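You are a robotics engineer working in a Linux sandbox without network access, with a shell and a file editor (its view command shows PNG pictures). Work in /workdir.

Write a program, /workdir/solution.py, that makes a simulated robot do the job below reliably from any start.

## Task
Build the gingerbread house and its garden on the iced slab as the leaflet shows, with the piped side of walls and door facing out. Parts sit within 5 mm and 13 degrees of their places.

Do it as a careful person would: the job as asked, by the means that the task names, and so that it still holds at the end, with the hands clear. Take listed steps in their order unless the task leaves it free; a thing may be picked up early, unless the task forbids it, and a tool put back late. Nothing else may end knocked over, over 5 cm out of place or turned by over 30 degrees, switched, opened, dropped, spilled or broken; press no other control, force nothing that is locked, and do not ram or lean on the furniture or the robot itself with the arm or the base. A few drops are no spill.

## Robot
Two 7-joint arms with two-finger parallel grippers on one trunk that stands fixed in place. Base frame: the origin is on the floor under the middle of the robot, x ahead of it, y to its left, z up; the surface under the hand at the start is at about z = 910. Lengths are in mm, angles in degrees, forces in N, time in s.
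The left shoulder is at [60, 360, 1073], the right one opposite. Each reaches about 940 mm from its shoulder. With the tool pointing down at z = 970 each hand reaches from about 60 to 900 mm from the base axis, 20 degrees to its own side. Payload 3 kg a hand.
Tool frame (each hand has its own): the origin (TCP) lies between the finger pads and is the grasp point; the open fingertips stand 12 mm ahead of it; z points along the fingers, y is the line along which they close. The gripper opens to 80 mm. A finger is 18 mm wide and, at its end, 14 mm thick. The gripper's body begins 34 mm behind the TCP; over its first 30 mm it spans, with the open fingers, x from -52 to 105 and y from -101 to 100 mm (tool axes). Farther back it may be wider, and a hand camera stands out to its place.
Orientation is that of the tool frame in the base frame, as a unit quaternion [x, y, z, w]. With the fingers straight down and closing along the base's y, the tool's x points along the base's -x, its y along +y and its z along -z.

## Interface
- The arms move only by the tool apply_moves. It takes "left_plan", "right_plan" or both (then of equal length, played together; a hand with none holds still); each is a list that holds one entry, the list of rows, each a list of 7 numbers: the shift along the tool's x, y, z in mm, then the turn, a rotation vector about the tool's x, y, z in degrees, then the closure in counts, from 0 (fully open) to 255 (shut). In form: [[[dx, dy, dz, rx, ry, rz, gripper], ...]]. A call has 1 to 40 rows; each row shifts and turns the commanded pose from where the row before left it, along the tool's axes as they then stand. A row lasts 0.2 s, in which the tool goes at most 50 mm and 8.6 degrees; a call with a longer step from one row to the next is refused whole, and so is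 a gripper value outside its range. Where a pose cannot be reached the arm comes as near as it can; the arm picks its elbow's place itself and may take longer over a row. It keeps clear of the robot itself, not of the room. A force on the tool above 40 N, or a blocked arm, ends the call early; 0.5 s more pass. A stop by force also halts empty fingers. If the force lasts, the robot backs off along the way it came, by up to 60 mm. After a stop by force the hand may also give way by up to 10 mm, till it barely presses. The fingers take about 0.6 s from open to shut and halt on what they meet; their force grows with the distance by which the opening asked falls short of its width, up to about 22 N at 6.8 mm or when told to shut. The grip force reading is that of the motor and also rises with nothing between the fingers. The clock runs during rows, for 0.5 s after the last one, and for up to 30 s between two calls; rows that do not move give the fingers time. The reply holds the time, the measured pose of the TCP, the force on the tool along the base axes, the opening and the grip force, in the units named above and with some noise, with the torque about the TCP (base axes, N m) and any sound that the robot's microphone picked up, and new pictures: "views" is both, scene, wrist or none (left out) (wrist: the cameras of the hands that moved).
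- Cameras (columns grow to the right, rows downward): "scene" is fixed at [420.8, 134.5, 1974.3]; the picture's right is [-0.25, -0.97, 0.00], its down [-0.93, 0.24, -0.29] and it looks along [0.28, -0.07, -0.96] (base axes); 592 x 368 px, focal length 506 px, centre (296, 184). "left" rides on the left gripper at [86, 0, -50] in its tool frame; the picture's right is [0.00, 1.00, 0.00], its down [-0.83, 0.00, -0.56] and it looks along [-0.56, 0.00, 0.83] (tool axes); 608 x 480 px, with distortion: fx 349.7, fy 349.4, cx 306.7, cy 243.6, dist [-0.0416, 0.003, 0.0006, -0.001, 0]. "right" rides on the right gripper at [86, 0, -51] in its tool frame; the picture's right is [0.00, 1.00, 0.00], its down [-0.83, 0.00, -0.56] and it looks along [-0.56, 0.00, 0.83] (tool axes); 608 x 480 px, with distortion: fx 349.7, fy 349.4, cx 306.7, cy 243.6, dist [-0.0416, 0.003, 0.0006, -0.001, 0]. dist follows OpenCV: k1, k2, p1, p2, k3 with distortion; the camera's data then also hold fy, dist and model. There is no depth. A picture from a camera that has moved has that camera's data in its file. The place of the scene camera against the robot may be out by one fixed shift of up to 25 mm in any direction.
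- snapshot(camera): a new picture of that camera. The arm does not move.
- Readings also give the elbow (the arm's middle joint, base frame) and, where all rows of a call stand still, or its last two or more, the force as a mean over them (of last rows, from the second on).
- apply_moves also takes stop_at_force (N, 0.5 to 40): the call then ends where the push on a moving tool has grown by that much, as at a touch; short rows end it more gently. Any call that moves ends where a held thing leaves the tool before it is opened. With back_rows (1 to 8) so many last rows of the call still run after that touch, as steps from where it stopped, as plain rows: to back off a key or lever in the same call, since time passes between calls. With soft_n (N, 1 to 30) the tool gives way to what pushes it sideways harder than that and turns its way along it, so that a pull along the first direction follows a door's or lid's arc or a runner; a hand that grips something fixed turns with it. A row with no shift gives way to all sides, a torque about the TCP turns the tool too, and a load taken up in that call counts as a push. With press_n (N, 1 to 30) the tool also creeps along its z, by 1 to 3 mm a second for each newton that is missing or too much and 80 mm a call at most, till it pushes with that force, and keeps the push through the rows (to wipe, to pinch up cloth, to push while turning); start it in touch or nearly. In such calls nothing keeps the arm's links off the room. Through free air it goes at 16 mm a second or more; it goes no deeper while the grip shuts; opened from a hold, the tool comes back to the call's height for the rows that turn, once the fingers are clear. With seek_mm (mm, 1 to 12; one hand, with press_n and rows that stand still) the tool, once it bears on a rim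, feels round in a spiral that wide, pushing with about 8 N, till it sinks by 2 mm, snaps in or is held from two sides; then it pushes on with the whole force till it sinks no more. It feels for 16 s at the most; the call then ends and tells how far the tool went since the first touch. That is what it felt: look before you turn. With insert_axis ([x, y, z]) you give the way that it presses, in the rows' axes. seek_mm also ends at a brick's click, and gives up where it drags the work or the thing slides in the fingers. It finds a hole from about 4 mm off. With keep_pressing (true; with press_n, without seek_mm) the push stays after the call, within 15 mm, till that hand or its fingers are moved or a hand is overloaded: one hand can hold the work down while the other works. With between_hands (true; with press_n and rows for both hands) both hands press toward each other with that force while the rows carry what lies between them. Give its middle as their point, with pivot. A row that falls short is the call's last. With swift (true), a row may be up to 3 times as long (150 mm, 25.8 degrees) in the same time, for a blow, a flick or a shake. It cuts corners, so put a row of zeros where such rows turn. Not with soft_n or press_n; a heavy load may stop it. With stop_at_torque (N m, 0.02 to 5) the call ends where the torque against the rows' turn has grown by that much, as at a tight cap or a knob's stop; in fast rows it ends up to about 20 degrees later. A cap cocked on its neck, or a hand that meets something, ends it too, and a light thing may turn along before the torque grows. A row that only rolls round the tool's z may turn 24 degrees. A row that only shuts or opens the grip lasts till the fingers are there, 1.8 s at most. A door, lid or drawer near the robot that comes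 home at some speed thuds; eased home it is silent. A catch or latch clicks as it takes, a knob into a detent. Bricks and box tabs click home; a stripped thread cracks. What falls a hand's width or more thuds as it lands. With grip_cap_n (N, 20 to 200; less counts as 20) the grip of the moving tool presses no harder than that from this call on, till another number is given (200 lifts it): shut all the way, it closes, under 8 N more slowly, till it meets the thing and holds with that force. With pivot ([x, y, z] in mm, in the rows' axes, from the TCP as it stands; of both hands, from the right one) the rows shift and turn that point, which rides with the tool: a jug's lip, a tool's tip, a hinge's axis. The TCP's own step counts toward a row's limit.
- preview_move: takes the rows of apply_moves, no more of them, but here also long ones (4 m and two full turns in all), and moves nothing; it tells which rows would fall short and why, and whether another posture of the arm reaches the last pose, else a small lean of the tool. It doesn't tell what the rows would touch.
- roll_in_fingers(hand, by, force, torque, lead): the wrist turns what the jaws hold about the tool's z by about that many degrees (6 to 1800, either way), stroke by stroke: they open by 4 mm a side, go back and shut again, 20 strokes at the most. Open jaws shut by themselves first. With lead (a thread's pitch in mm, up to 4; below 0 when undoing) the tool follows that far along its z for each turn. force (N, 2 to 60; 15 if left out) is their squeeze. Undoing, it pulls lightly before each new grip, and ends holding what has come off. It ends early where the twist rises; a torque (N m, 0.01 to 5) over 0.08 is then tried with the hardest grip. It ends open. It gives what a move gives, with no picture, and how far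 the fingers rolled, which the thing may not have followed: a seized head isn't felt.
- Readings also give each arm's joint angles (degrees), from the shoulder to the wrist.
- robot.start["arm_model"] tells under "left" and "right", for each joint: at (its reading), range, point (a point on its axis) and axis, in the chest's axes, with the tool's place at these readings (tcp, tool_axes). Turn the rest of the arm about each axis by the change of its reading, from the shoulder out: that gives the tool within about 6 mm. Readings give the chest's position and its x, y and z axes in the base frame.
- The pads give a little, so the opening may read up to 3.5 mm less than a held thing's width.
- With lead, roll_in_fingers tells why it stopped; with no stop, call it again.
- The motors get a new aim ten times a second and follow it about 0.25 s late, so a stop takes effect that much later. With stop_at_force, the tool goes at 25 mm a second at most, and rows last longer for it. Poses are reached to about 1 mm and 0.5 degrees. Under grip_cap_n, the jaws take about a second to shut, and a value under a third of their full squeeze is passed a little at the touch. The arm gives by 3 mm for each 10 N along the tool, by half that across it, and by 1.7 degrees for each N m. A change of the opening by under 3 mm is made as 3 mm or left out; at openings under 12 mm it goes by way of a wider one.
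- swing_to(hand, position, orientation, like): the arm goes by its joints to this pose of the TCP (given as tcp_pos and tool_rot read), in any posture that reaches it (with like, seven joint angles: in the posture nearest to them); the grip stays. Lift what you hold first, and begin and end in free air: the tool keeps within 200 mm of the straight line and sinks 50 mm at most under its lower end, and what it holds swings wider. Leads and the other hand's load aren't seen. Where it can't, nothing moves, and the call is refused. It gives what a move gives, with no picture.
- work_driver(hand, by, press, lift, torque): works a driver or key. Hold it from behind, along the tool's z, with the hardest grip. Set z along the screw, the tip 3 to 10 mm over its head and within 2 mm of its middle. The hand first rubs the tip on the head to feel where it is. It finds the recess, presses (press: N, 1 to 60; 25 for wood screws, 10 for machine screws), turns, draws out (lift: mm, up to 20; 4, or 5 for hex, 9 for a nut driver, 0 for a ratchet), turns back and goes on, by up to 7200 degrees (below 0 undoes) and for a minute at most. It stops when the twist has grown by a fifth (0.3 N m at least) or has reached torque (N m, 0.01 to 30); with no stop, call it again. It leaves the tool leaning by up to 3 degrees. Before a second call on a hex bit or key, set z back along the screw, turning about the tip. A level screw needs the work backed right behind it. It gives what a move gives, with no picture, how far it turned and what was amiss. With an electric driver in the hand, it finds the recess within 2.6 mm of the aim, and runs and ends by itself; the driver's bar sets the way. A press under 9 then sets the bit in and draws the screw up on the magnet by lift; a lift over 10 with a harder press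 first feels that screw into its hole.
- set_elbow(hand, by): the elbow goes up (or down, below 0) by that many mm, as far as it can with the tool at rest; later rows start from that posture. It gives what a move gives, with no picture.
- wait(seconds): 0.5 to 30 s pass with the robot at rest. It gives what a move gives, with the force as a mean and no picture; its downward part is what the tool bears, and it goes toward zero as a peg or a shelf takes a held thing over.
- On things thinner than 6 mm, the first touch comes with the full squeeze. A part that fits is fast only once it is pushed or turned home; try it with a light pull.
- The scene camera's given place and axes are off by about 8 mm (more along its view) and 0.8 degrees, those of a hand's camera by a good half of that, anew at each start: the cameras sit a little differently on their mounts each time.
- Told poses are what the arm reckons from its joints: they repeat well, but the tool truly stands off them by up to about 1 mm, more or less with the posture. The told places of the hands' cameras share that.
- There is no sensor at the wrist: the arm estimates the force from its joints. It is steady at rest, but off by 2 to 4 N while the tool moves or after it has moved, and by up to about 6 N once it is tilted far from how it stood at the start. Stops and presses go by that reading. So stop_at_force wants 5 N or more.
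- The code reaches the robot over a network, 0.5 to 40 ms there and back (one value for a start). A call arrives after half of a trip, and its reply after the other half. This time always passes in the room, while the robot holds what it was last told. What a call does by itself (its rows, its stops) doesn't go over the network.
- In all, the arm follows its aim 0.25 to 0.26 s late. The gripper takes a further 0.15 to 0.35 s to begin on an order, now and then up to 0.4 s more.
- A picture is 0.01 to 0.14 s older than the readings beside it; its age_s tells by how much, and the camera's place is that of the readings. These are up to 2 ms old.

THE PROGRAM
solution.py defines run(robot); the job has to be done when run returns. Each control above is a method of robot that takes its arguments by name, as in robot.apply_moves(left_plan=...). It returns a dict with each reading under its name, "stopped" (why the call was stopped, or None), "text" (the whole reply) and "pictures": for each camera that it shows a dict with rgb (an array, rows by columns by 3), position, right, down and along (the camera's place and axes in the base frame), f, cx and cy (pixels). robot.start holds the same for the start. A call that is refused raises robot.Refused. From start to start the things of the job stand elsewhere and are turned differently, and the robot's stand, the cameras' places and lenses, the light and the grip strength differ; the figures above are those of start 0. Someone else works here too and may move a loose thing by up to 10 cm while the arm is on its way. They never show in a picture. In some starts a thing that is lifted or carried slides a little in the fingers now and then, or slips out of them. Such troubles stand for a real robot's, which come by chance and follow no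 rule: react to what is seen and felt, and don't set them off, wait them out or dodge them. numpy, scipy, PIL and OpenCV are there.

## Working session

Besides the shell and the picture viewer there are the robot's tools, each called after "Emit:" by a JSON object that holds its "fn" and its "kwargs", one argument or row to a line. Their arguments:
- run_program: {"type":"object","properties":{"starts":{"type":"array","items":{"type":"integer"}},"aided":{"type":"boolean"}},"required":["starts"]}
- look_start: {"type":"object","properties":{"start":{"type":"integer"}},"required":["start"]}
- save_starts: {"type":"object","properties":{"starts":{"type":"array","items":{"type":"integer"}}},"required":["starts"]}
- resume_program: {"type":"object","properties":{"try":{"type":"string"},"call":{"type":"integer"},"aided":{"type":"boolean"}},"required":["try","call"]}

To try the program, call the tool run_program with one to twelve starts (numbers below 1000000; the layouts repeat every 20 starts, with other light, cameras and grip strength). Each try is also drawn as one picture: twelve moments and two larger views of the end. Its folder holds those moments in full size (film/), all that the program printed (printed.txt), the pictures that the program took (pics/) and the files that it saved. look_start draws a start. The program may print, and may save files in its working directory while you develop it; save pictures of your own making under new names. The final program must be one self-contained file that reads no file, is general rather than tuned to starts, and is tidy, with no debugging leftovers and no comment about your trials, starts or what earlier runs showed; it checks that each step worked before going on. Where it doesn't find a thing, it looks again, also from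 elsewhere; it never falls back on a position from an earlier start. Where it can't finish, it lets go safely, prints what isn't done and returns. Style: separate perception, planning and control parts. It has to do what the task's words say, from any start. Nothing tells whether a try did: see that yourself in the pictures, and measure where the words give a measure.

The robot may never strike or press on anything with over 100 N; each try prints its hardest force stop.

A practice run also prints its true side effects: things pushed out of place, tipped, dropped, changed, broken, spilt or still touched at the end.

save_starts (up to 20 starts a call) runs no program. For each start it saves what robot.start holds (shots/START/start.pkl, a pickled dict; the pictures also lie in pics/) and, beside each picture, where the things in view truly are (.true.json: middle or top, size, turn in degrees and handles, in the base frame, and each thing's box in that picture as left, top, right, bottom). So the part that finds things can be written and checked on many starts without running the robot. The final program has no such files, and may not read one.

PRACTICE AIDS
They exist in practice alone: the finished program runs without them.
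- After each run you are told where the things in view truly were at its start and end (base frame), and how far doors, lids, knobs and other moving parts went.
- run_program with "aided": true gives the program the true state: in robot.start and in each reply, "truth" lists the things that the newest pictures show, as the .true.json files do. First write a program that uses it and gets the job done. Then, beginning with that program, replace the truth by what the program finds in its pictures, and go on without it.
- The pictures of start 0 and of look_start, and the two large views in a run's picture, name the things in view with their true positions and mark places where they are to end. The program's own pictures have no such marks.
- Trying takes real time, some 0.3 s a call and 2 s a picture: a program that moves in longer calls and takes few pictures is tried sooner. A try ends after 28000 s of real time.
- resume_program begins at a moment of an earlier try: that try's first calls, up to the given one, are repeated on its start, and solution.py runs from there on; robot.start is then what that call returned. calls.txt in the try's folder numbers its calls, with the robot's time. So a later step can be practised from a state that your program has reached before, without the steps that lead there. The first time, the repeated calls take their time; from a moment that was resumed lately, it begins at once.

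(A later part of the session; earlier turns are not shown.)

```bash
cd /workdir && wc -l src/*.py w/*.py && cat src/a_geometry.py src/b_kit.py
```

```text
  214 src/a_geometry.py
  222 src/b_kit.py
  338 src/c_vision.py
  301 src/d_planning.py
  149 src/e_control.py
  124 src/f_finding.py
   75 w/ba.py
   49 w/base.py
   41 w/cam.py
   37 w/dbg.py
   22 w/fake.py
   23 w/lib.py
   14 w/sheet.py
   13 w/t1.py
   17 w/t2.py
   43 w/t3.py
   25 w/t4.py
   29 w/t5.py
   12 w/t6.py
   23 w/t7.py
    8 w/t8.py
   11 w/x1.py
 1790 total
"""Builds the gingerbread house and its garden on the iced slab, in the leaflet's order.

Both hand cameras are first calibrated on the slab's pattern of slots. The slab is drawn within
easy reach of both arms, every part is found, carried over its place, measured there by both
cameras, set in and checked, and at the end the slab is pushed back to where it stood.

Lengths are in mm, angles in degrees, and a pose is a 4 x 4 matrix in the base frame.
"""
import functools
import itertools
from dataclasses import dataclass

import cv2
import numpy as np
from scipy.spatial import ConvexHull
from scipy.spatial.transform import Rotation

# --------------------------------------------------------------------------------------------
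# Geometry
# --------------------------------------------------------------------------------------------

UP = np.array([0.0, 0.0, 1.0])


def shift(x=0.0, y=0.0, z=0.0):
    pose = np.eye(4)
    pose[:3, 3] = x, y, z
    return pose


def twist(step):
    """The pose for a shift followed by a rotation vector, given as six numbers."""
    pose = shift(*step[:3])
    pose[:3, :3] = cv2.Rodrigues(np.radians(step[3:]))[0]
    return pose


def untwist(pose):
    return np.r_[pose[:3, 3], Rotation.from_matrix(pose[:3, :3]).as_rotvec(degrees=True)]


def turn(x=0.0, y=0.0, z=0.0):
    return twist([0.0, 0.0, 0.0, x, y, z])


def inverse(pose):
    back = np.eye(4)
    back[:3, :3] = pose[:3, :3].T
    back[:3, 3] = -pose[:3, 3] @ pose[:3, :3]
    return back


def apply(pose, points):
    """Points moved by a pose, or by each pose of a stack."""
    origin = pose[:3, 3] if pose.ndim == 2 else pose[:, None, :3, 3]
    return np.asarray(points, float) @ np.swapaxes(pose[..., :3, :3], -1, -2) + origin


def placed_at(point, pose):
    """The orientation of a pose at another point."""
    moved = pose.copy()
    moved[:3, 3] = point
    return moved


def about(point, pose):
    """A turn carried out about a point."""
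    return shift(*point) @ pose @ shift(*-np.asarray(point))


def dot(a, b):
    return (a * b).sum(-1, keepdims=True)


def unit(vector):
    return vector / np.maximum(np.linalg.norm(vector, axis=-1, keepdims=True), 1e-9)


def angle_between(a, b):
    return np.degrees(np.arccos(np.clip(dot(unit(a), unit(b))[..., 0], -1, 1)))


def heading(vector):
    return np.degrees(np.arctan2(vector[1], vector[0]))


def aligning(a, b):
    """The least turn that takes the direction a to b."""
    return turn(*(unit(np.cross(a, b)) * angle_between(a, b)))


def box(x, y, z):
    return np.array(list(itertools.product(x, y, z)), float)


def plate(outline, thickness=7.0):
    """A convex outline in (y, z), thickened along x."""
    return np.array([(x, y, z) for x in (-thickness / 2, thickness / 2) for y, z in outline], float)


def lathe(profile, sides=16):
    """A convex profile in (radius, z), turned about z."""
    angles = np.arange(sides) * 2 * np.pi / sides
    return np.array([(r * np.cos(a), r * np.sin(a), z) for r, z in profile for a in angles])


def mirrored(pieces):
    """Coloured pieces together with their mirror images in y."""
    return pieces + [(colour, corners * [1, -1, 1]) for colour, corners in pieces]


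class Shape:
    """A rigid shape made of convex pieces, each given as (colour, corner points).

    Its edges may be rounded by a bevel.
    """

    def __init__(self, pieces, bevel=0.0):
        self.pieces, self.bevel = pieces, bevel
        self.colours = np.array([colour for colour, _ in pieces])
        self.hulls = [ConvexHull(corners) for _, corners in pieces]
        planes = [np.unique(hull.equations.round(5), axis=0) for hull in self.hulls]
        self.planes = np.array([np.resize(p, (max(map(len, planes)), 4)) for p in planes])
        self.piece_middles = np.array([corners.mean(0) for _, corners in pieces])
        self.piece_radii = np.array([np.linalg.norm(c - c.mean(0), axis=1).max() for _, c in pieces])
        self.bounds = np.array([(corners.min(0), corners.max(0)) for _, corners in pieces])
        self.corners = np.vstack([corners for _, corners in pieces])
        self.piece_ends = np.cumsum([len(corners) for _, corners in pieces])
        self.middle = (self.corners.min(0) + self.corners.max(0)) / 2
        self.radius = np.linalg.norm(self.corners - self.middle, axis=1).max()

    def distance(self, points):
        """A lower bound of each point's distance from the shape, negative inside it."""
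        heights = points @ self.planes[..., :3].reshape(-1, 3).T + self.planes[..., 3].ravel()
        return heights.reshape(len(points), *self.planes.shape[:2]).max(2).min(1)

    def edges(self):
        """Points along the exposed edges, their directions, both faces' normals and their colours."""
        rows = []
        for colour, hull in zip(self.colours, self.hulls):
            for face, others in enumerate(hull.neighbors):
                for corner, other in enumerate(others):
                    normals = hull.equations[[face, other], :3]
                    if other < face or normals[0] @ normals[1] > 0.9999:
                        continue
                    a, b = hull.points[np.delete(hull.simplices[face], corner)]
                    count = round(np.linalg.norm(b - a) / 2.5)
                    rows += [(a + (b - a) * (k + 0.5) / count, unit(b - a), normals, colour) for k in range(count)]
        columns = [np.array(column) for column in zip(*rows)]
        exposed = self.distance(columns[0]) > -0.01
        return [column[exposed] for column in columns]

    def cloud(self):
        """Points that cover the surface, for clearance checks."""
        spacing = 3.0 if self.radius < 100 else 7.0
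        points = []
        for hull in self.hulls:
            for a, b, c in hull.points[hull.simplices]:
                count = int(max(np.linalg.norm([b - a, c - a, c - b], axis=1)) / spacing) + 1
                u, v = np.triu_indices(count + 1)
                points.append(a + (u[:, None] * (b - a) + (count - v)[:, None] * (c - a)) / count)
        points = np.vstack(points)
        points = points[np.unique(np.round(points / spacing), axis=0, return_index=True)[1]]
        return np.vstack([self.corners, points[self.distance(points) > -0.5]])

    def hit(self, origin, rays):
        """Where unit rays from one origin first enter the shape: distance and piece."""
        towards = self.piece_middles - origin
        along = rays @ towards.T
        ray, piece = np.nonzero((towards ** 2).sum(1) - along ** 2 < self.piece_radii ** 2)
        planes = self.planes[piece]
        slope = np.einsum("nmk,nk->nm", planes[..., :3], rays[ray]) + 1e-12
        cross = -(planes[..., :3] @ origin + planes[..., 3]) / slope
        enter = np.where(slope < 0, cross, -np.inf).max(1)
        met = (enter > 25) & (enter < np.where(slope > 0, cross, np.inf).min(1))
        depth = np.full(along.shape, np.inf)
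        depth[ray[met], piece[met]] = enter[met]
        return depth.min(1), depth.argmin(1)


class Thing:
    """A shape at its believed pose, known by some of its colours. It moves with its carrier."""

    def __init__(self, name, shape, colours=(), pose=None):
        self.name, self.shape, self.colours = name, shape, colours
        self.carrier, self.local = None, pose

    @property
    def pose(self):
        return self.local if self.carrier is None else self.carrier.pose @ self.local

    @pose.setter
    def pose(self, pose):
        self.local = pose if self.carrier is None else inverse(self.carrier.pose) @ pose

    @property
    def middle(self):
        return apply(self.pose, self.shape.middle)

    @property
    def known(self):
        return self.local is not None

    def put_on(self, carrier):
        pose = self.pose
        self.carrier = carrier
        self.pose = pose

    def forget(self):
        self.carrier = self.local = None


# --------------------------------------------------------------------------------------------
# The kit. A flat part's frame lies in the middle of its foot, with the piped face towards -x.
# The slab's frame lies on the icing, in the middle of the house.
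# --------------------------------------------------------------------------------------------

TABLE = 910.0
SLAB_HEIGHT = 18.0
SLOT_DEPTH = 8.0


def slot(x, y, size_x, size_y):
    return "dark", box((x - size_x / 2, x + size_x / 2), (y - size_y / 2, y + size_y / 2), (-1, 0))


def spot(x, y, radius):
    return "dark", lathe([(radius, -1), (radius, 0)], 16 if radius > 8 else 12) + [x, y, 0]


def window(y, z):
    return "piping", box((-4.1, -3), y, z)


def bead(colour, start, end, width=2.2):
    """A line piped on the face between two points in (y, z)."""
    aside = unit(np.subtract(end, start))[::-1] * [width / 2, -width / 2]
    return colour, plate([start - aside, start + aside, end + aside, end - aside], 1.0) - [3.6, 0, 0]


def on_both_faces(pieces):
    return pieces + [(colour, corners * [-1, 1, 1]) for colour, corners in pieces]


def arch(radius, steps):
    return [(radius * np.cos(a), 34 + radius * np.sin(a)) for a in np.linspace(0, np.pi, steps + 1)]


def tree(colour, top, joint):
    """A tree biscuit: two halves with a slit between them, joined between two heights."""
    tiers = [[(16, 0), (16, 10.6)], [(16, 10.6), (29.2, 12.2), (29, 13.8), (17.1, 35)],
             [(17.1, 35), (23.1, 35.7), (22.6, 37.3), (12.1, 55.6)], [(12.1, 55.6), (16.4, 56.4), (16.3, 58), top]]
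    halves = [(colour, plate(tier + [(4.25, tier[0][1]), (4.25, tier[-1][1])])) for tier in tiers]
    dashes = [bead("red", (7, 20.3), (23, 17.3)), bead("red", (7, 41.3), (18.3, 38.7)),
              bead("red", (6.8, 61.3), (12, 58.7))]
    return Shape(mirrored(halves + on_both_faces(dashes)) + [(colour, box((-3.5, 3.5), (-4.3, 4.3), joint))], 0.8)


def banded(colour, radius, length, band_colour, bands, width):
    """A rod along z with coloured bands round it."""
    rings = [(band_colour, lathe([(radius + 0.1, z - width / 2), (radius + 0.1, z + width / 2)], 12)) for z in bands]
    return Shape([(colour, lathe([(radius, 0), (radius, length)], 12))] + rings)


SLAB = Shape(
    [("white", box((-164.5, 79.5), (-130, 130), (-12, -0.02))),
     ("black", box((-166.5, 81.5), (-132, 132), (-SLAB_HEIGHT, -12))),
     slot(42, 0, 8.5, 105.5), slot(-42, 0, 8.5, 105.5), slot(-53.5, 0, 8.5, 33.5), slot(10, -86, 23.5, 23.5),
     slot(-80, 94, 8.5, 33.5), slot(-80, 94, 33.5, 8.5)]
    + mirrored([slot(0, 46, 84, 8.5), slot(-149, 74, 8.5, 61.5), spot(-149, 26, 5.75)])
    + [spot(-97, y, 11.9) for y in (-40, -75, -110)]
    + [spot(-67 - 15 * k, 4 if k % 2 else -4, 5.95) for k in range(7)])
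GABLE = Shape(mirrored([
    ("brown", plate([(0, 0), (52, 0), (52, 58.3), (7.2, 93), (0, 85.6)])),
    ("brown", plate([(52, 46.3), (63, 56.7), (59, 65.4), (57.6, 65.7), (52, 58.3)])),
    window((25.4, 43), (23.4, 45))]), 0.9)
SIDE_WALL = Shape([("brown", box((-3.5, 3.5), (-37.3, 37.3), (0, 56)))]
                  + mirrored([window((7.3, 27), (21.3, 43))]), 0.9)
DOOR = Shape([("brown", plate([(16, 0), (-16, 0)] + arch(16, 8)))]
             + [bead("piping", *ends) for ends in itertools.pairwise([(12.2, 9), *arch(12.2, 6), (-12.2, 9)])], 0.9)
FENCE = Shape([("brown", box((-3.5, 3.5), (-30, 30), (0, 30)))]
              + [("brown", plate([(y - 6, 30), (y + 6, 30), (y, 38)])) for y in range(-24, 25, 12)]
              + on_both_faces([bead("piping", (y, 10.5), (y, 32)) for y in range(-24, 25, 12)]
                              + [bead("piping", (-27, 20), (27, 20))]), 0.5)
GREEN_TREE = tree("green", (7.5, 69), (0, 36.5))
WHITE_TREE = tree("white", (4.3, 78), (37.5, 78))
CHIMNEY = Shape([("brown", box((-11, 11), (-11, 11), (0, 102))), ("white", box((-11, 11), (-11, 11), (102, 110)))], 0.9)
ROOF = Shape([("brown", box((-55, 55), (-25, 25), (0, 7))), ("pink", lathe([(8.8, 6), (8.8, 22), (7, 24)]))], 0.9)
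STICK = banded("white", 5, 62, "red", np.arange(6) * 10 + 6, 5)
WAFER = banded("wood", 6.5, 112, "chocolate", np.arange(9) * 12 + 8, 3.6)
GUMDROPS = {colour: Shape([(colour, lathe([(11, 0), (11, 3), (10, 18), (6.5, 25)]))])
            for colour in ("red", "green", "yellow")}

RACK = Shape([("wood", box((-256, 30), (-192, 73), (-12, 8)))])
BOARD = Shape([("wood", box((-113, 177), (-44, 225), (-12, 0))), ("wood", box((-15, 15), (110, 203), (0, 14))),
               ("wood", box((48, 168), (-13, 13), (0, 12)))])
BACKDROP = Shape([("white", np.vstack([box((110, 500), (-290, 290), (-SLAB_HEIGHT,)),
                                       box((270, 500), (-290, 290), (230,))]))])


@functools.lru_cache(maxsize=None)
def hand_shape(gap):
    """The gripper, its camera and the wrist in the tool frame, at a given opening."""
    y = gap / 2
    fingers = mirrored([
        ("hand", box((-9, 9), (y, y + 14), (-6, 12))),
        ("hand", np.vstack([box((-9, 9), (y, y + 14), (-6,)), box((-10.5, 10.5), (y + 8, y + 26), (-24, -36))]))])
    camera = [(x, y, z) for x, z in ((70, -70), (82, -87), (107, -70), (95, -52)) for y in (-19, 19)]
    return Shape(fingers + [("hand", corners) for corners in (
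        np.vstack([box((-18, 18), (-98, 98), (-34,)), box((-23, 23), (-102, 102), (-45, -110))]),
        box((-52, -20), (-19, 19), (-46, -88)),
        np.array(camera, float),
        np.vstack([box((20,), (-7, 7), (-92, -104)), box((80,), (-7, 7), (-70, -82))]),
        lathe([(48, -100), (48, -260)], 8))])


@dataclass(frozen=True, eq=False)
class Grip:
    """A way to hold a part: the tool's pose in the part's frame."""
    pose: np.ndarray
    width: float
    cost: float


@dataclass(frozen=True, eq=False)
class Kind:
    """What is known of a sort of part: its looks, its symmetries, how it is held and how it may lie."""
    shape: Shape
    colours: tuple
    symmetries: np.ndarray
    grips: list
    rests: list


def pinches(closing, width, points, tilts, backs=(0,), cost=0.0, towards=-UP):
    """Grips at points, coming from a direction tilted about the closing line, the TCP a little back."""
    grips = []
    for (rank, point), tilt, back, flip in itertools.product(enumerate(points), tilts, backs, (1, -1)):
        y, z = flip * np.asarray(closing, float), apply(turn(*np.multiply(closing, tilt)), towards)
        pose = shift(*(point - back * z))
        pose[:3, :3] = np.c_[np.cross(y, z), y, z]
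        grips.append(Grip(pose, width, cost + 0.3 * rank + (tilt / 35) ** 2 + back / 5))
    return grips


def spins(count):
    return np.array([turn(z=360 * k / count) for k in range(count)])


def rod_symmetries(length):
    return np.concatenate([spins(24), spins(24) @ about((0, 0, length / 2), turn(y=180))])


def by_faces(points):
    return pinches((1, 0, 0), 7, points, range(-45, 46, 15))


def by_edges(width, points):
    return pinches((0, 1, 0), width, points, range(-60, 61, 10), cost=1.0)


FLAT_RESTS = [turn(), turn(y=90), turn(y=-90)]
GABLES = Kind(GABLE, ("brown", "piping"), spins(1), by_faces([(0, 0, 72), (0, 0, 78)]), FLAT_RESTS)
SIDE_WALLS = Kind(SIDE_WALL, ("brown", "piping"), spins(1), by_faces([(0, 0, 43), (0, 0, 48)]), FLAT_RESTS)
DOORS = Kind(DOOR, ("brown", "piping"), spins(1),
             by_edges(32, [(x, 0, z) for x in (-2, -4, -6) for z in (27, 31)]), FLAT_RESTS)
FENCES = Kind(FENCE, ("brown", "piping"), spins(2),
              by_faces([(0, 0, 27)]) + by_edges(60, [(0, 0, 24), (0, 0, 28)]), FLAT_RESTS[:2])
GREEN_TREES = Kind(GREEN_TREE, ("green", "red"), spins(2), by_faces([(0, 0, 54), (0, 0, 60)]), FLAT_RESTS[:2])
WHITE_TREES = Kind(WHITE_TREE, ("white", "red"), spins(2), by_faces([(0, 16, 54), (0, 16, 59), (0, 0, 68)]),
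                   FLAT_RESTS[:2])
CHIMNEYS = Kind(CHIMNEY, ("brown",), spins(4), pinches((0, 1, 0), 22, [(0, 0, 92), (0, 0, 100)], range(0, 61, 15)),
                [turn(), turn(y=90)])
ROOFS = Kind(ROOF, ("brown", "pink"), spins(2),
             [grip for spin in spins(12)[:6] for grip in
              pinches(spin[:3, 1], 17.6, [(0, 0, 17)], range(-45, 46, 15), backs=(4, 7))], [turn()])
STICKS = Kind(STICK, ("red",), rod_symmetries(62), pinches((0, 1, 0), 10, [(0, 0, 49), (0, 0, 55)], range(0, 61, 15)),
              [turn(), turn(y=90)])
WAFERS = Kind(WAFER, ("chocolate", "wood"), rod_symmetries(112),
              pinches((0, 1, 0), 13, [(0, 0, z) for z in (56, 44, 68)], range(0, 46, 15), backs=(7.5, 9),
                      towards=(1, 0, 0)), [turn(y=90)])
GUMDROP_KINDS = {colour: Kind(shape, (colour,), spins(24),
                              pinches((0, 1, 0), 21, [(0, 0, 13)], range(0, 71, 10), backs=(5, 8)),
                              [turn(), turn(y=95), turn(y=180)]) for colour, shape in GUMDROPS.items()}


class Part(Thing):
    """A part of the kit: where the kit holds it, where it belongs on the slab and how it gets there.

    On its way in it is lined up at each of the stages, given as offsets from its seat.
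    """

    def __init__(self, name, kind, tray, home, seat, stages=((0, 0, SLOT_DEPTH + 3),)):
        super().__init__(name, kind.shape, kind.colours)
        self.kind, self.tray, self.home = kind, tray, home
        self.seat, self.stages = shift(z=-SLOT_DEPTH) @ seat, np.array(stages, float)


class World:
    """Everything on the table, with the parts in the order of the leaflet's steps."""

    def __init__(self):
        self.slab = Thing("slab", SLAB, ("dark",))
        self.backdrop = Thing("leaflet", BACKDROP)
        self.rack = rack = Thing("rack", RACK, ("wood",))
        self.board = board = Thing("board", BOARD, ("wood",))
        between_gables, over_tree = ((0, 0, 70), (0, 0, 11)), ((0, 0, 73), (0, 0, 11))
        self.parts = [
            Part("plain gable", GABLES, rack, shift(), shift(42) @ turn(z=180)),
            Part("star gable", GABLES, rack, shift(-45), shift(-42)),
            Part("left side wall", SIDE_WALLS, rack, shift(-90), shift(0, 46) @ turn(z=-90), between_gables),
            Part("right side wall", SIDE_WALLS, rack, shift(-135), shift(0, -46) @ turn(z=90), between_gables),
            Part("chimney", CHIMNEYS, board, shift(), shift(10, -86)),
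            Part("door", DOORS, rack, shift(-150, -135), shift(-53.5), ((-10, 0, 13), (0, 0, 11))),
            Part("right roof panel", ROOFS, board, shift(108, 90, 10), shift(0, -32.2, 73.6) @ turn(x=37.6), ((0, 0, 14),)),
            Part("left roof panel", ROOFS, board, shift(108, 175, 10), shift(0, 32.2, 73.6) @ turn(x=-37.6), ((0, 0, 14),)),
            Part("wafer roll", WAFERS, board, None, shift(-56, 0, 94.8) @ turn(y=90), ((0, 0, 14),)),
            Part("green tree", GREEN_TREES, rack, shift(0, -135), shift(-80, 94)),
            Part("white tree", WHITE_TREES, rack, shift(-75, -135), shift(-80, 94) @ turn(z=90), over_tree),
            *[Part(f"{colour} gumdrop", GUMDROP_KINDS[colour], board, None, shift(-97, y))
              for colour, y in (("red", -40), ("green", -75), ("yellow", -110))],
            Part("right fence", FENCES, rack, shift(-225), shift(-149, -74)),
            Part("left fence", FENCES, rack, shift(-180), shift(-149, 74)),
            Part("left stick", STICKS, board, shift(0, 180), shift(-149, 26)),
            Part("right stick", STICKS, board, shift(0, 130), shift(-149, -26))]

    def scene(self, *left_out):
        things = [self.slab, self.rack, self.board, *self.parts]
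        return [thing for thing in things if thing.known and thing not in left_out]

    def load(self, carrier):
        return [part for part in self.parts if part.carrier is carrier]
```

```bash
cd /workdir && cat src/c_vision.py
```

```text
# --------------------------------------------------------------------------------------------
# Perception: pictures, colours, coarse search and edge fitting
# --------------------------------------------------------------------------------------------

CAMERA_IN_TOOL = shift(86.05, 0, -51) @ turn(z=90) @ turn(x=-34.23)
LOOKALIKES = {
    "dark": ("black", "brown", "chocolate", "green", "hand", "red"),
    "chocolate": ("black", "brown", "dark", "hand"),
    "brown": ("black", "chocolate", "dark", "piping", "red"),
    "piping": ("", "black", "dark", "green", "hand", "pink", "white", "wood", "yellow"),
    "white": ("", "hand", "pink", "piping"),
    "wood": ("brown", "chocolate", "green", "yellow"),
    "pink": ("", "red", "white"),
    "red": ("dark",), "green": (), "yellow": ("piping",)}


def ramp(values, zero_at, one_at):
    return np.clip((values - zero_at) / (one_at - zero_at), 0, 1)


class Offset:
    """An unknown small correction of a pose, with its expected spread in mm and degrees."""

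    def __init__(self, spread):
        self.spread = np.maximum(spread, 1e-4)
        self.value = np.zeros(6)


class Camera:
    """What is learnt about a hand camera: how it sits on its mount, and how it shows white."""

    def __init__(self):
        self.mount = Offset([3, 3, 3, 0.5, 0.5, 0.5])
        self.gains = np.ones(3, np.float32)


class Shot:
    """One picture, together with the hands as they stood when it was taken."""

    def __init__(self, picture, camera, hands=()):
        self.rgb, self.camera, self.hands = np.asarray(picture["rgb"], np.float32), camera, list(hands)
        left, _, right = np.linalg.svd(np.array([picture["right"], picture["down"], picture["along"]], float).T)
        self.told = shift(*picture["position"])
        self.told[:3, :3] = left @ right
        self.focal = np.array([picture["f"], picture.get("fy", picture["f"])])
        self.centre = np.array([picture["cx"], picture["cy"]])
        self.distortion = np.asarray(picture.get("dist", np.zeros(5)), float)
        self.error = Offset([0.35, 0.35, 0.35, 0.03, 0.03, 0.03])
        self.cues = {}

    @property
    def pose(self):
        return self.told @ twist(self.camera.mount.value) @ twist(self.error.value)

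    def project(self, points):
        local = apply(inverse(self.pose), points)
        x, y = np.moveaxis(np.clip(local[..., :2] / np.maximum(local[..., 2:], 1), -2, 2), -1, 0)
        k1, k2, p1, p2, k3 = self.distortion
        r2 = x * x + y * y
        gain = 1 + r2 * (k1 + r2 * (k2 + r2 * k3))
        flat = np.stack([x * gain + 2 * p1 * x * y + p2 * (r2 + 2 * x * x),
                         y * gain + p1 * (r2 + 2 * y * y) + 2 * p2 * x * y], -1)
        return flat * self.focal + self.centre

    def shows(self, pixels, border=4):
        return ((pixels > border) & (pixels < np.array(self.rgb.shape[1::-1]) - 1 - border)).all(-1)

    def cue(self, colour):
        """For each pixel, from 0 to 1, how much it looks like the given colour of the kit."""
        if colour not in self.cues:
            self.cues[colour] = colour_cue(cv2.GaussianBlur(self.rgb, (0, 0), 0.6) * self.camera.gains, colour)
        return self.cues[colour]


def colour_cue(rgb, colour):
    red, green, blue = np.moveaxis(np.log(rgb + 12), -1, 0)
    warmth, yellowness = red - green, green - blue
    grey = rgb.mean(2)
    if colour in ("dark", "chocolate"):
        surround = cv2.morphologyEx(grey, cv2.MORPH_CLOSE, np.ones((61, 61) if colour == "dark" else (15, 15), np.uint8))
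        return ramp(grey / (surround + 1), 0.65, 0.35) if colour == "dark" else ramp(grey / (surround + 1), 0.8, 0.5)
    if colour in ("brown", "piping"):
        brown = ramp(warmth - 0.4 * yellowness, 0.18, 0.38) * ramp(warmth - yellowness, 1.0, 0.6)
        return brown if colour == "brown" else 1 - brown
    if colour == "red":
        return ramp(warmth - yellowness, 0.25, 0.65)
    if colour == "green":
        return ramp(-warmth, 0.15, 0.45)
    if colour == "yellow":
        return ramp(yellowness - 1.3 * warmth, 0.45, 0.75) * ramp(-warmth, 0.4, 0.2)
    if colour == "wood":
        return ramp(yellowness - 0.3 * warmth, 0.14, 0.28)
    if colour == "pink":
        return ramp(warmth - yellowness, 0.12, 0.25) * ramp(yellowness, 0.15, 0.0)
    return ramp(np.abs(warmth) + np.abs(yellowness), 0.36, 0.16) * ramp(grey, 50, 90)


def sample(image, pixels):
    pixels = pixels.astype(np.float32)
    return cv2.remap(image, pixels[..., 0], pixels[..., 1], cv2.INTER_LINEAR)


def cast(things, origin, points):
    """What the lines of sight through points meet first: its distance, its index and its colour."""
    rays = unit(points - origin)
    depth, owner, colour = np.full(len(rays), np.inf), np.full(len(rays), -1), np.full(len(rays), "", "U8")
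    for index, thing in enumerate(things):
        pose = thing.pose
        distance, piece = thing.shape.hit(apply(inverse(pose), origin), rays @ pose[:3, :3])
        nearer = distance < depth
        depth[nearer], owner[nearer], colour[nearer] = distance[nearer], index, thing.shape.colours[piece[nearer]]
    return depth, owner, colour


def outline(thing, colour, others, eye, focal=350.0):
    """The points of a thing's edges that part one of its colours from other colours, seen from eye.

    Returns the points in the thing's frame, and for each a step of one pixel out of the colour.
    """
    local, directions, normals, colours = thing.shape.edges
    local_eye = apply(inverse(thing.pose), eye)
    keep = (np.einsum("nfk,nk->nf", normals, local_eye - local).max(1) > 0) & (colours == colour)
    local, normals, sight = local[keep], normals[keep], local[keep] - local_eye
    distance = np.linalg.norm(sight, axis=1)
    across = unit(np.cross(sight, directions[keep])) * distance[:, None] / focal
    probes = apply(thing.pose, local + np.array([-1.2, -0.1, 0.1, 2.5, -2.5, 1.2])[:, None, None] * across)
    depth, owner, met = (a.reshape(6, -1) for a in cast([thing, *others], eye, probes.reshape(-1, 3)))
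    inside = (owner == 0) & (met == colour)
    outside = ~np.isin(met, (colour, *LOOKALIKES[colour])) & ((owner == 0) | (depth > distance - 4))
    forwards = inside[0] & inside[1] & outside[2] & outside[3]
    backwards = inside[5] & inside[2] & outside[1] & outside[4]
    across = across * np.where(forwards, 1, -1)[:, None]
    rounding = unit(across) - normals.sum(1) / (1 + dot(normals[:, 0], normals[:, 1]))
    on_silhouette = np.where(forwards, owner[2], owner[1]) != 0
    local = local + thing.shape.bevel * on_silhouette[:, None] * dot(rounding, unit(across)) * unit(across)
    return local[forwards | backwards], across[forwards | backwards]


def edge_slopes(points, normals, camera, focal, frame):
    """How far edge points move in a picture as they shift along and turn about a frame's axes."""
    seen = apply(inverse(camera), points)
    pull = normals * focal / seen[:, 2:]
    pull = np.c_[pull, -(pull * seen[:, :2]).sum(1) / seen[:, 2]] @ camera[:3, :3].T @ frame[:3, :3]
    return np.c_[pull, np.radians(np.cross(apply(inverse(frame), points), pull))]


class EdgeMatch:
    """The outline of one of a thing's colours, paired with the edges that a picture shows near it."""

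    def __init__(self, thing, colour, others, shot, reach):
        self.thing, self.colour, self.shot = thing, colour, shot
        local, across = outline(thing, colour, [*others, *shot.hands], shot.pose[:3, 3], shot.focal[0])
        pixels = shot.project(apply(thing.pose, local))
        seen = shot.shows(pixels)
        self.expected = int(seen.sum())
        self.local, self.normals, self.targets = np.zeros((0, 3)), np.zeros((0, 2)), np.zeros((0, 2))
        if self.expected:
            local, pixels = local[seen], pixels[seen]
            normals = self.image_normals(local, across[seen], pixels)
            offsets, found = self.find_edges(pixels, normals, reach)
            self.local, self.normals = local[found], normals[found]
            self.targets = (pixels + normals * offsets[:, None])[found]

    def image_normals(self, local, across, pixels):
        sight = local - apply(inverse(self.thing.pose), self.shot.pose[:3, 3])
        along = self.shot.project(apply(self.thing.pose, local + np.cross(unit(sight), across))) - pixels
        outwards = self.shot.project(apply(self.thing.pose, local + across)) - pixels
        normals = unit(along[:, ::-1] * [1, -1])
        return normals * np.sign((normals * outwards).sum(1))[:, None]

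    def find_edges(self, pixels, normals, reach):
        """Along each normal: where the colour ends, first by its cue and then by the light's mix."""
        steps = np.arange(-reach - 2, reach + 2.01, 0.5)
        cue = sample(self.shot.cue(self.colour), pixels[:, None] + steps[:, None] * normals[:, None])
        kernel = np.array([[1, 1, 1, 1, 0, -1, -1, -1, -1]], np.float32) / 4
        drop, steps = cv2.filter2D(cue, -1, kernel)[:, 4:-4], steps[4:-4]
        best = (drop * np.exp(-0.4 * (steps / reach) ** 2)).argmax(1)
        rows = np.arange(len(best))
        fine = steps[best][:, None] + np.arange(-3, 3.01, 0.25)
        light = (sample(self.shot.rgb, pixels[:, None] + fine[..., None] * normals[:, None]) / 255) ** 2
        contrast = unit(light[:, -8:].mean(1) - light[:, :8].mean(1))
        profile = np.einsum("nsk,nk->ns", light, contrast)
        slope = cv2.GaussianBlur(profile[:, 4:] - profile[:, :-4], (7, 1), 1.5)
        peak = slope[:, 2:-2].argmax(1) + 2
        before, top, after = (slope[rows, peak + k] for k in (-1, 0, 1))
        between = np.clip(0.5 * (before - after) / np.minimum(before - 2 * top + after, -1e-6), -1, 1)
        return fine[rows, peak + 2] + 0.25 * between, drop[rows, best] > 0.35

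    def residuals(self):
        return ((self.shot.project(apply(self.thing.pose, self.local)) - self.targets) * self.normals).sum(1)

    @property
    def matched(self):
        return int((np.abs(self.residuals()) < 1.2).sum())

    def slopes(self, frame):
        return edge_slopes(apply(self.thing.pose, self.local), self.normals, self.shot.pose, self.shot.focal, frame)


class Unknown:
    """A thing whose pose is to be fitted, and how it may move along and about a frame's axes."""

    def __init__(self, thing, spread, frame=None):
        self.thing, self.offset = thing, Offset(spread)
        self.frame = shift(*thing.middle) if frame is None else frame
        self.local = inverse(self.frame) @ thing.pose
        self.expected = self.matched = 0

    @property
    def support(self):
        """The share of the expected outline that the pictures bear out."""
        return self.matched / max(self.expected, 12)

    def update(self):
        self.thing.pose = self.frame @ twist(self.offset.value) @ self.local


def fit(unknowns, shots, scene, reaches=(6, 4, 2.5, 2), calibrate=False):
    """Moves things, and within their own accuracy the cameras, till outlines and pictures agree."""
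    offsets = [unknown.offset for unknown in unknowns] + [shot.error for shot in shots]
    offsets += list({shot.camera.mount for shot in shots}) if calibrate else []
    column = {offset: slice(6 * k, 6 * k + 6) for k, offset in enumerate(offsets)}
    stiffness = np.concatenate([offset.spread for offset in offsets]) ** -2.0
    for reach in reaches:
        matches = [(unknown, EdgeMatch(unknown.thing, colour, [t for t in scene if t is not unknown.thing], shot, reach))
                   for unknown in unknowns for colour in unknown.thing.colours for shot in shots]
        for tolerance in (reach / 2, reach / 3, reach / 4, reach / 4):
            normal = np.diag(stiffness)
            gradient = stiffness * np.concatenate([offset.value for offset in offsets])
            for unknown, match in matches:
                residuals = match.residuals()
                slopes = np.zeros((len(residuals), len(stiffness)))
                slopes[:, column[unknown.offset]] = match.slopes(unknown.frame @ shift(*unknown.offset.value[:3]))
                for offset in (match.shot.error, match.shot.camera.mount):
                    if offset in column:
                        slopes[:, column[offset]] = -match.slopes(match.shot.pose)
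                weights = 1 / (tolerance ** 2 + residuals ** 2) / (1 + (residuals / (3 * tolerance)) ** 2)
                normal += slopes.T @ (slopes * weights[:, None])
                gradient += slopes.T @ (residuals * weights)
            step = np.linalg.solve(normal, -gradient)
            for offset in offsets:
                offset.value = offset.value + step[column[offset]]
            for unknown in unknowns:
                unknown.update()
    for unknown in unknowns:
        unknown.matches = [match for owner, match in matches if owner is unknown]
        unknown.expected = sum(match.expected for match in unknown.matches)
        unknown.matched = sum(match.matched for match in unknown.matches)
    return unknowns[0].support


def fill(canvas, pixels, value):
    cv2.fillConvexPoly(canvas, cv2.convexHull(np.int32(np.round(pixels * 8))), value, shift=3)


class Clues:
    """What pictures say for and against each colour, apart from the things that are known."""

    def __init__(self, shots, scene):
        self.shots, self.scene, self.maps = shots, scene, {}

    def evidence(self, shot, colour):
        """From -1 to 1; zero where a hand is in the way or a known thing explains the colour."""
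        if (shot, colour) not in self.maps:
            silent, back = np.zeros(shot.rgb.shape[:2], np.uint8), inverse(shot.pose)
            for thing in [*self.scene, *shot.hands]:
                for piece_colour, corners in thing.shape.pieces:
                    if piece_colour in (colour, "hand", *LOOKALIKES[colour]):
                        points = apply(thing.pose, corners)
                        if apply(back, points)[:, 2].min() > 15:
                            fill(silent, shot.project(points), 1)
            self.maps[shot, colour] = (2 * shot.cue(colour) - 1) * (cv2.dilate(silent, np.ones((7, 7), np.uint8)) == 0)
        return self.maps[shot, colour]

    def patches(self, colour, size, count):
        """The places on the table where most of a colour is unexplained within a patch of some size."""
        cell = 2.0
        ground = np.dstack(np.meshgrid(np.arange(300, 1000, cell), np.arange(-700, 700, cell), [TABLE + 18]))
        total = sum(np.maximum(sample(self.evidence(shot, colour), shot.project(ground)), 0) for shot in self.shots)
        total, places = cv2.GaussianBlur(total, (0, 0), size / cell / 2), []
        while len(places) < count and total.max() > 0.02:
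            places.append(ground[np.unravel_index(total.argmax(), total.shape)])
            total[(np.abs(ground - places[-1]) < 45).all(2)] = 0
        return places


class Floor:
    """A picture's evidence for a colour, laid out on a level plane round a centre."""

    def __init__(self, clues, shot, colour, centre, half_size, cell):
        self.colour, self.centre, self.cell, self.eye = colour, centre, cell, shot.pose[:3, 3]
        self.half = int(half_size / cell)
        steps = np.arange(-self.half, self.half + 1) * cell
        self.evidence = sample(clues.evidence(shot, colour), shot.project(centre + np.dstack(np.meshgrid(steps, steps, [0]))))

    def cells(self, points):
        """Where points fall on the plane as the camera sees them, in cells from its centre."""
        sight = points - self.eye
        on_plane = self.eye + sight * (self.centre[2] - self.eye[2]) / np.minimum(sight[..., 2:], -1)
        return (on_plane - self.centre)[..., :2] / self.cell

    def agreement(self, shape, pose, rim):
        """How well the silhouette of a shape's pieces of this colour fits, for each cell of its middle."""
        cells = self.cells(apply(pose, shape.corners)) - self.cells(apply(pose, shape.middle))
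        grow = max(1, round(rim / self.cell))
        half = min(int(np.abs(cells).max()) + grow + 1, self.half)
        inside = np.zeros((2 * half + 1,) * 2, np.uint8)
        for colour, corners in zip(shape.colours, np.split(cells, shape.piece_ends)):
            if colour == self.colour:
                fill(inside, corners + half, 1)
        around = cv2.dilate(inside, np.ones((2 * grow + 1,) * 2, np.uint8)) - inside
        template = np.float32(inside / max(inside.sum(), 1) - around / max(around.sum(), 1)) / 2
        return cv2.filter2D(self.evidence, -1, template, borderType=cv2.BORDER_CONSTANT)


def sweep(shape, colour, clues, centre, turns, radius, lifts=(0,), cell=1.5, rim=4):
    """Tries a shape at each given orientation, with its middle anywhere near centre.

    Returns (score, pose) for the best place at each orientation, best first. Each picture
    adds up to 1 to the score.
    """
    half_size = radius + 1.5 * shape.radius + 2 * max(np.abs(lifts))
    floors = [Floor(clues, shot, colour, centre, half_size, cell) for shot in clues.shots
              if shot.shows(shot.project(centre), -350 * radius / np.linalg.norm(shot.pose[:3, 3] - centre))]
    steps = np.arange(-radius, radius + cell / 2, cell)
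    middles = centre + np.stack(np.meshgrid(steps, steps, lifts), -1).reshape(len(steps), -1, 3)
    lookups = [floor.cells(middles) + floor.half for floor in floors]
    results = []
    for orientation in turns:
        pose = placed_at(centre, orientation) @ shift(*-shape.middle)
        scores = np.zeros(middles.shape[:2])
        for floor, lookup in zip(floors, lookups):
            scores += sample(floor.agreement(shape, pose, rim), lookup)
        best = np.unravel_index(scores.argmax(), scores.shape)
        results.append((float(scores[best]), shift(*middles[best] - centre) @ pose))
    return sorted(results, key=lambda result: -result[0])
```

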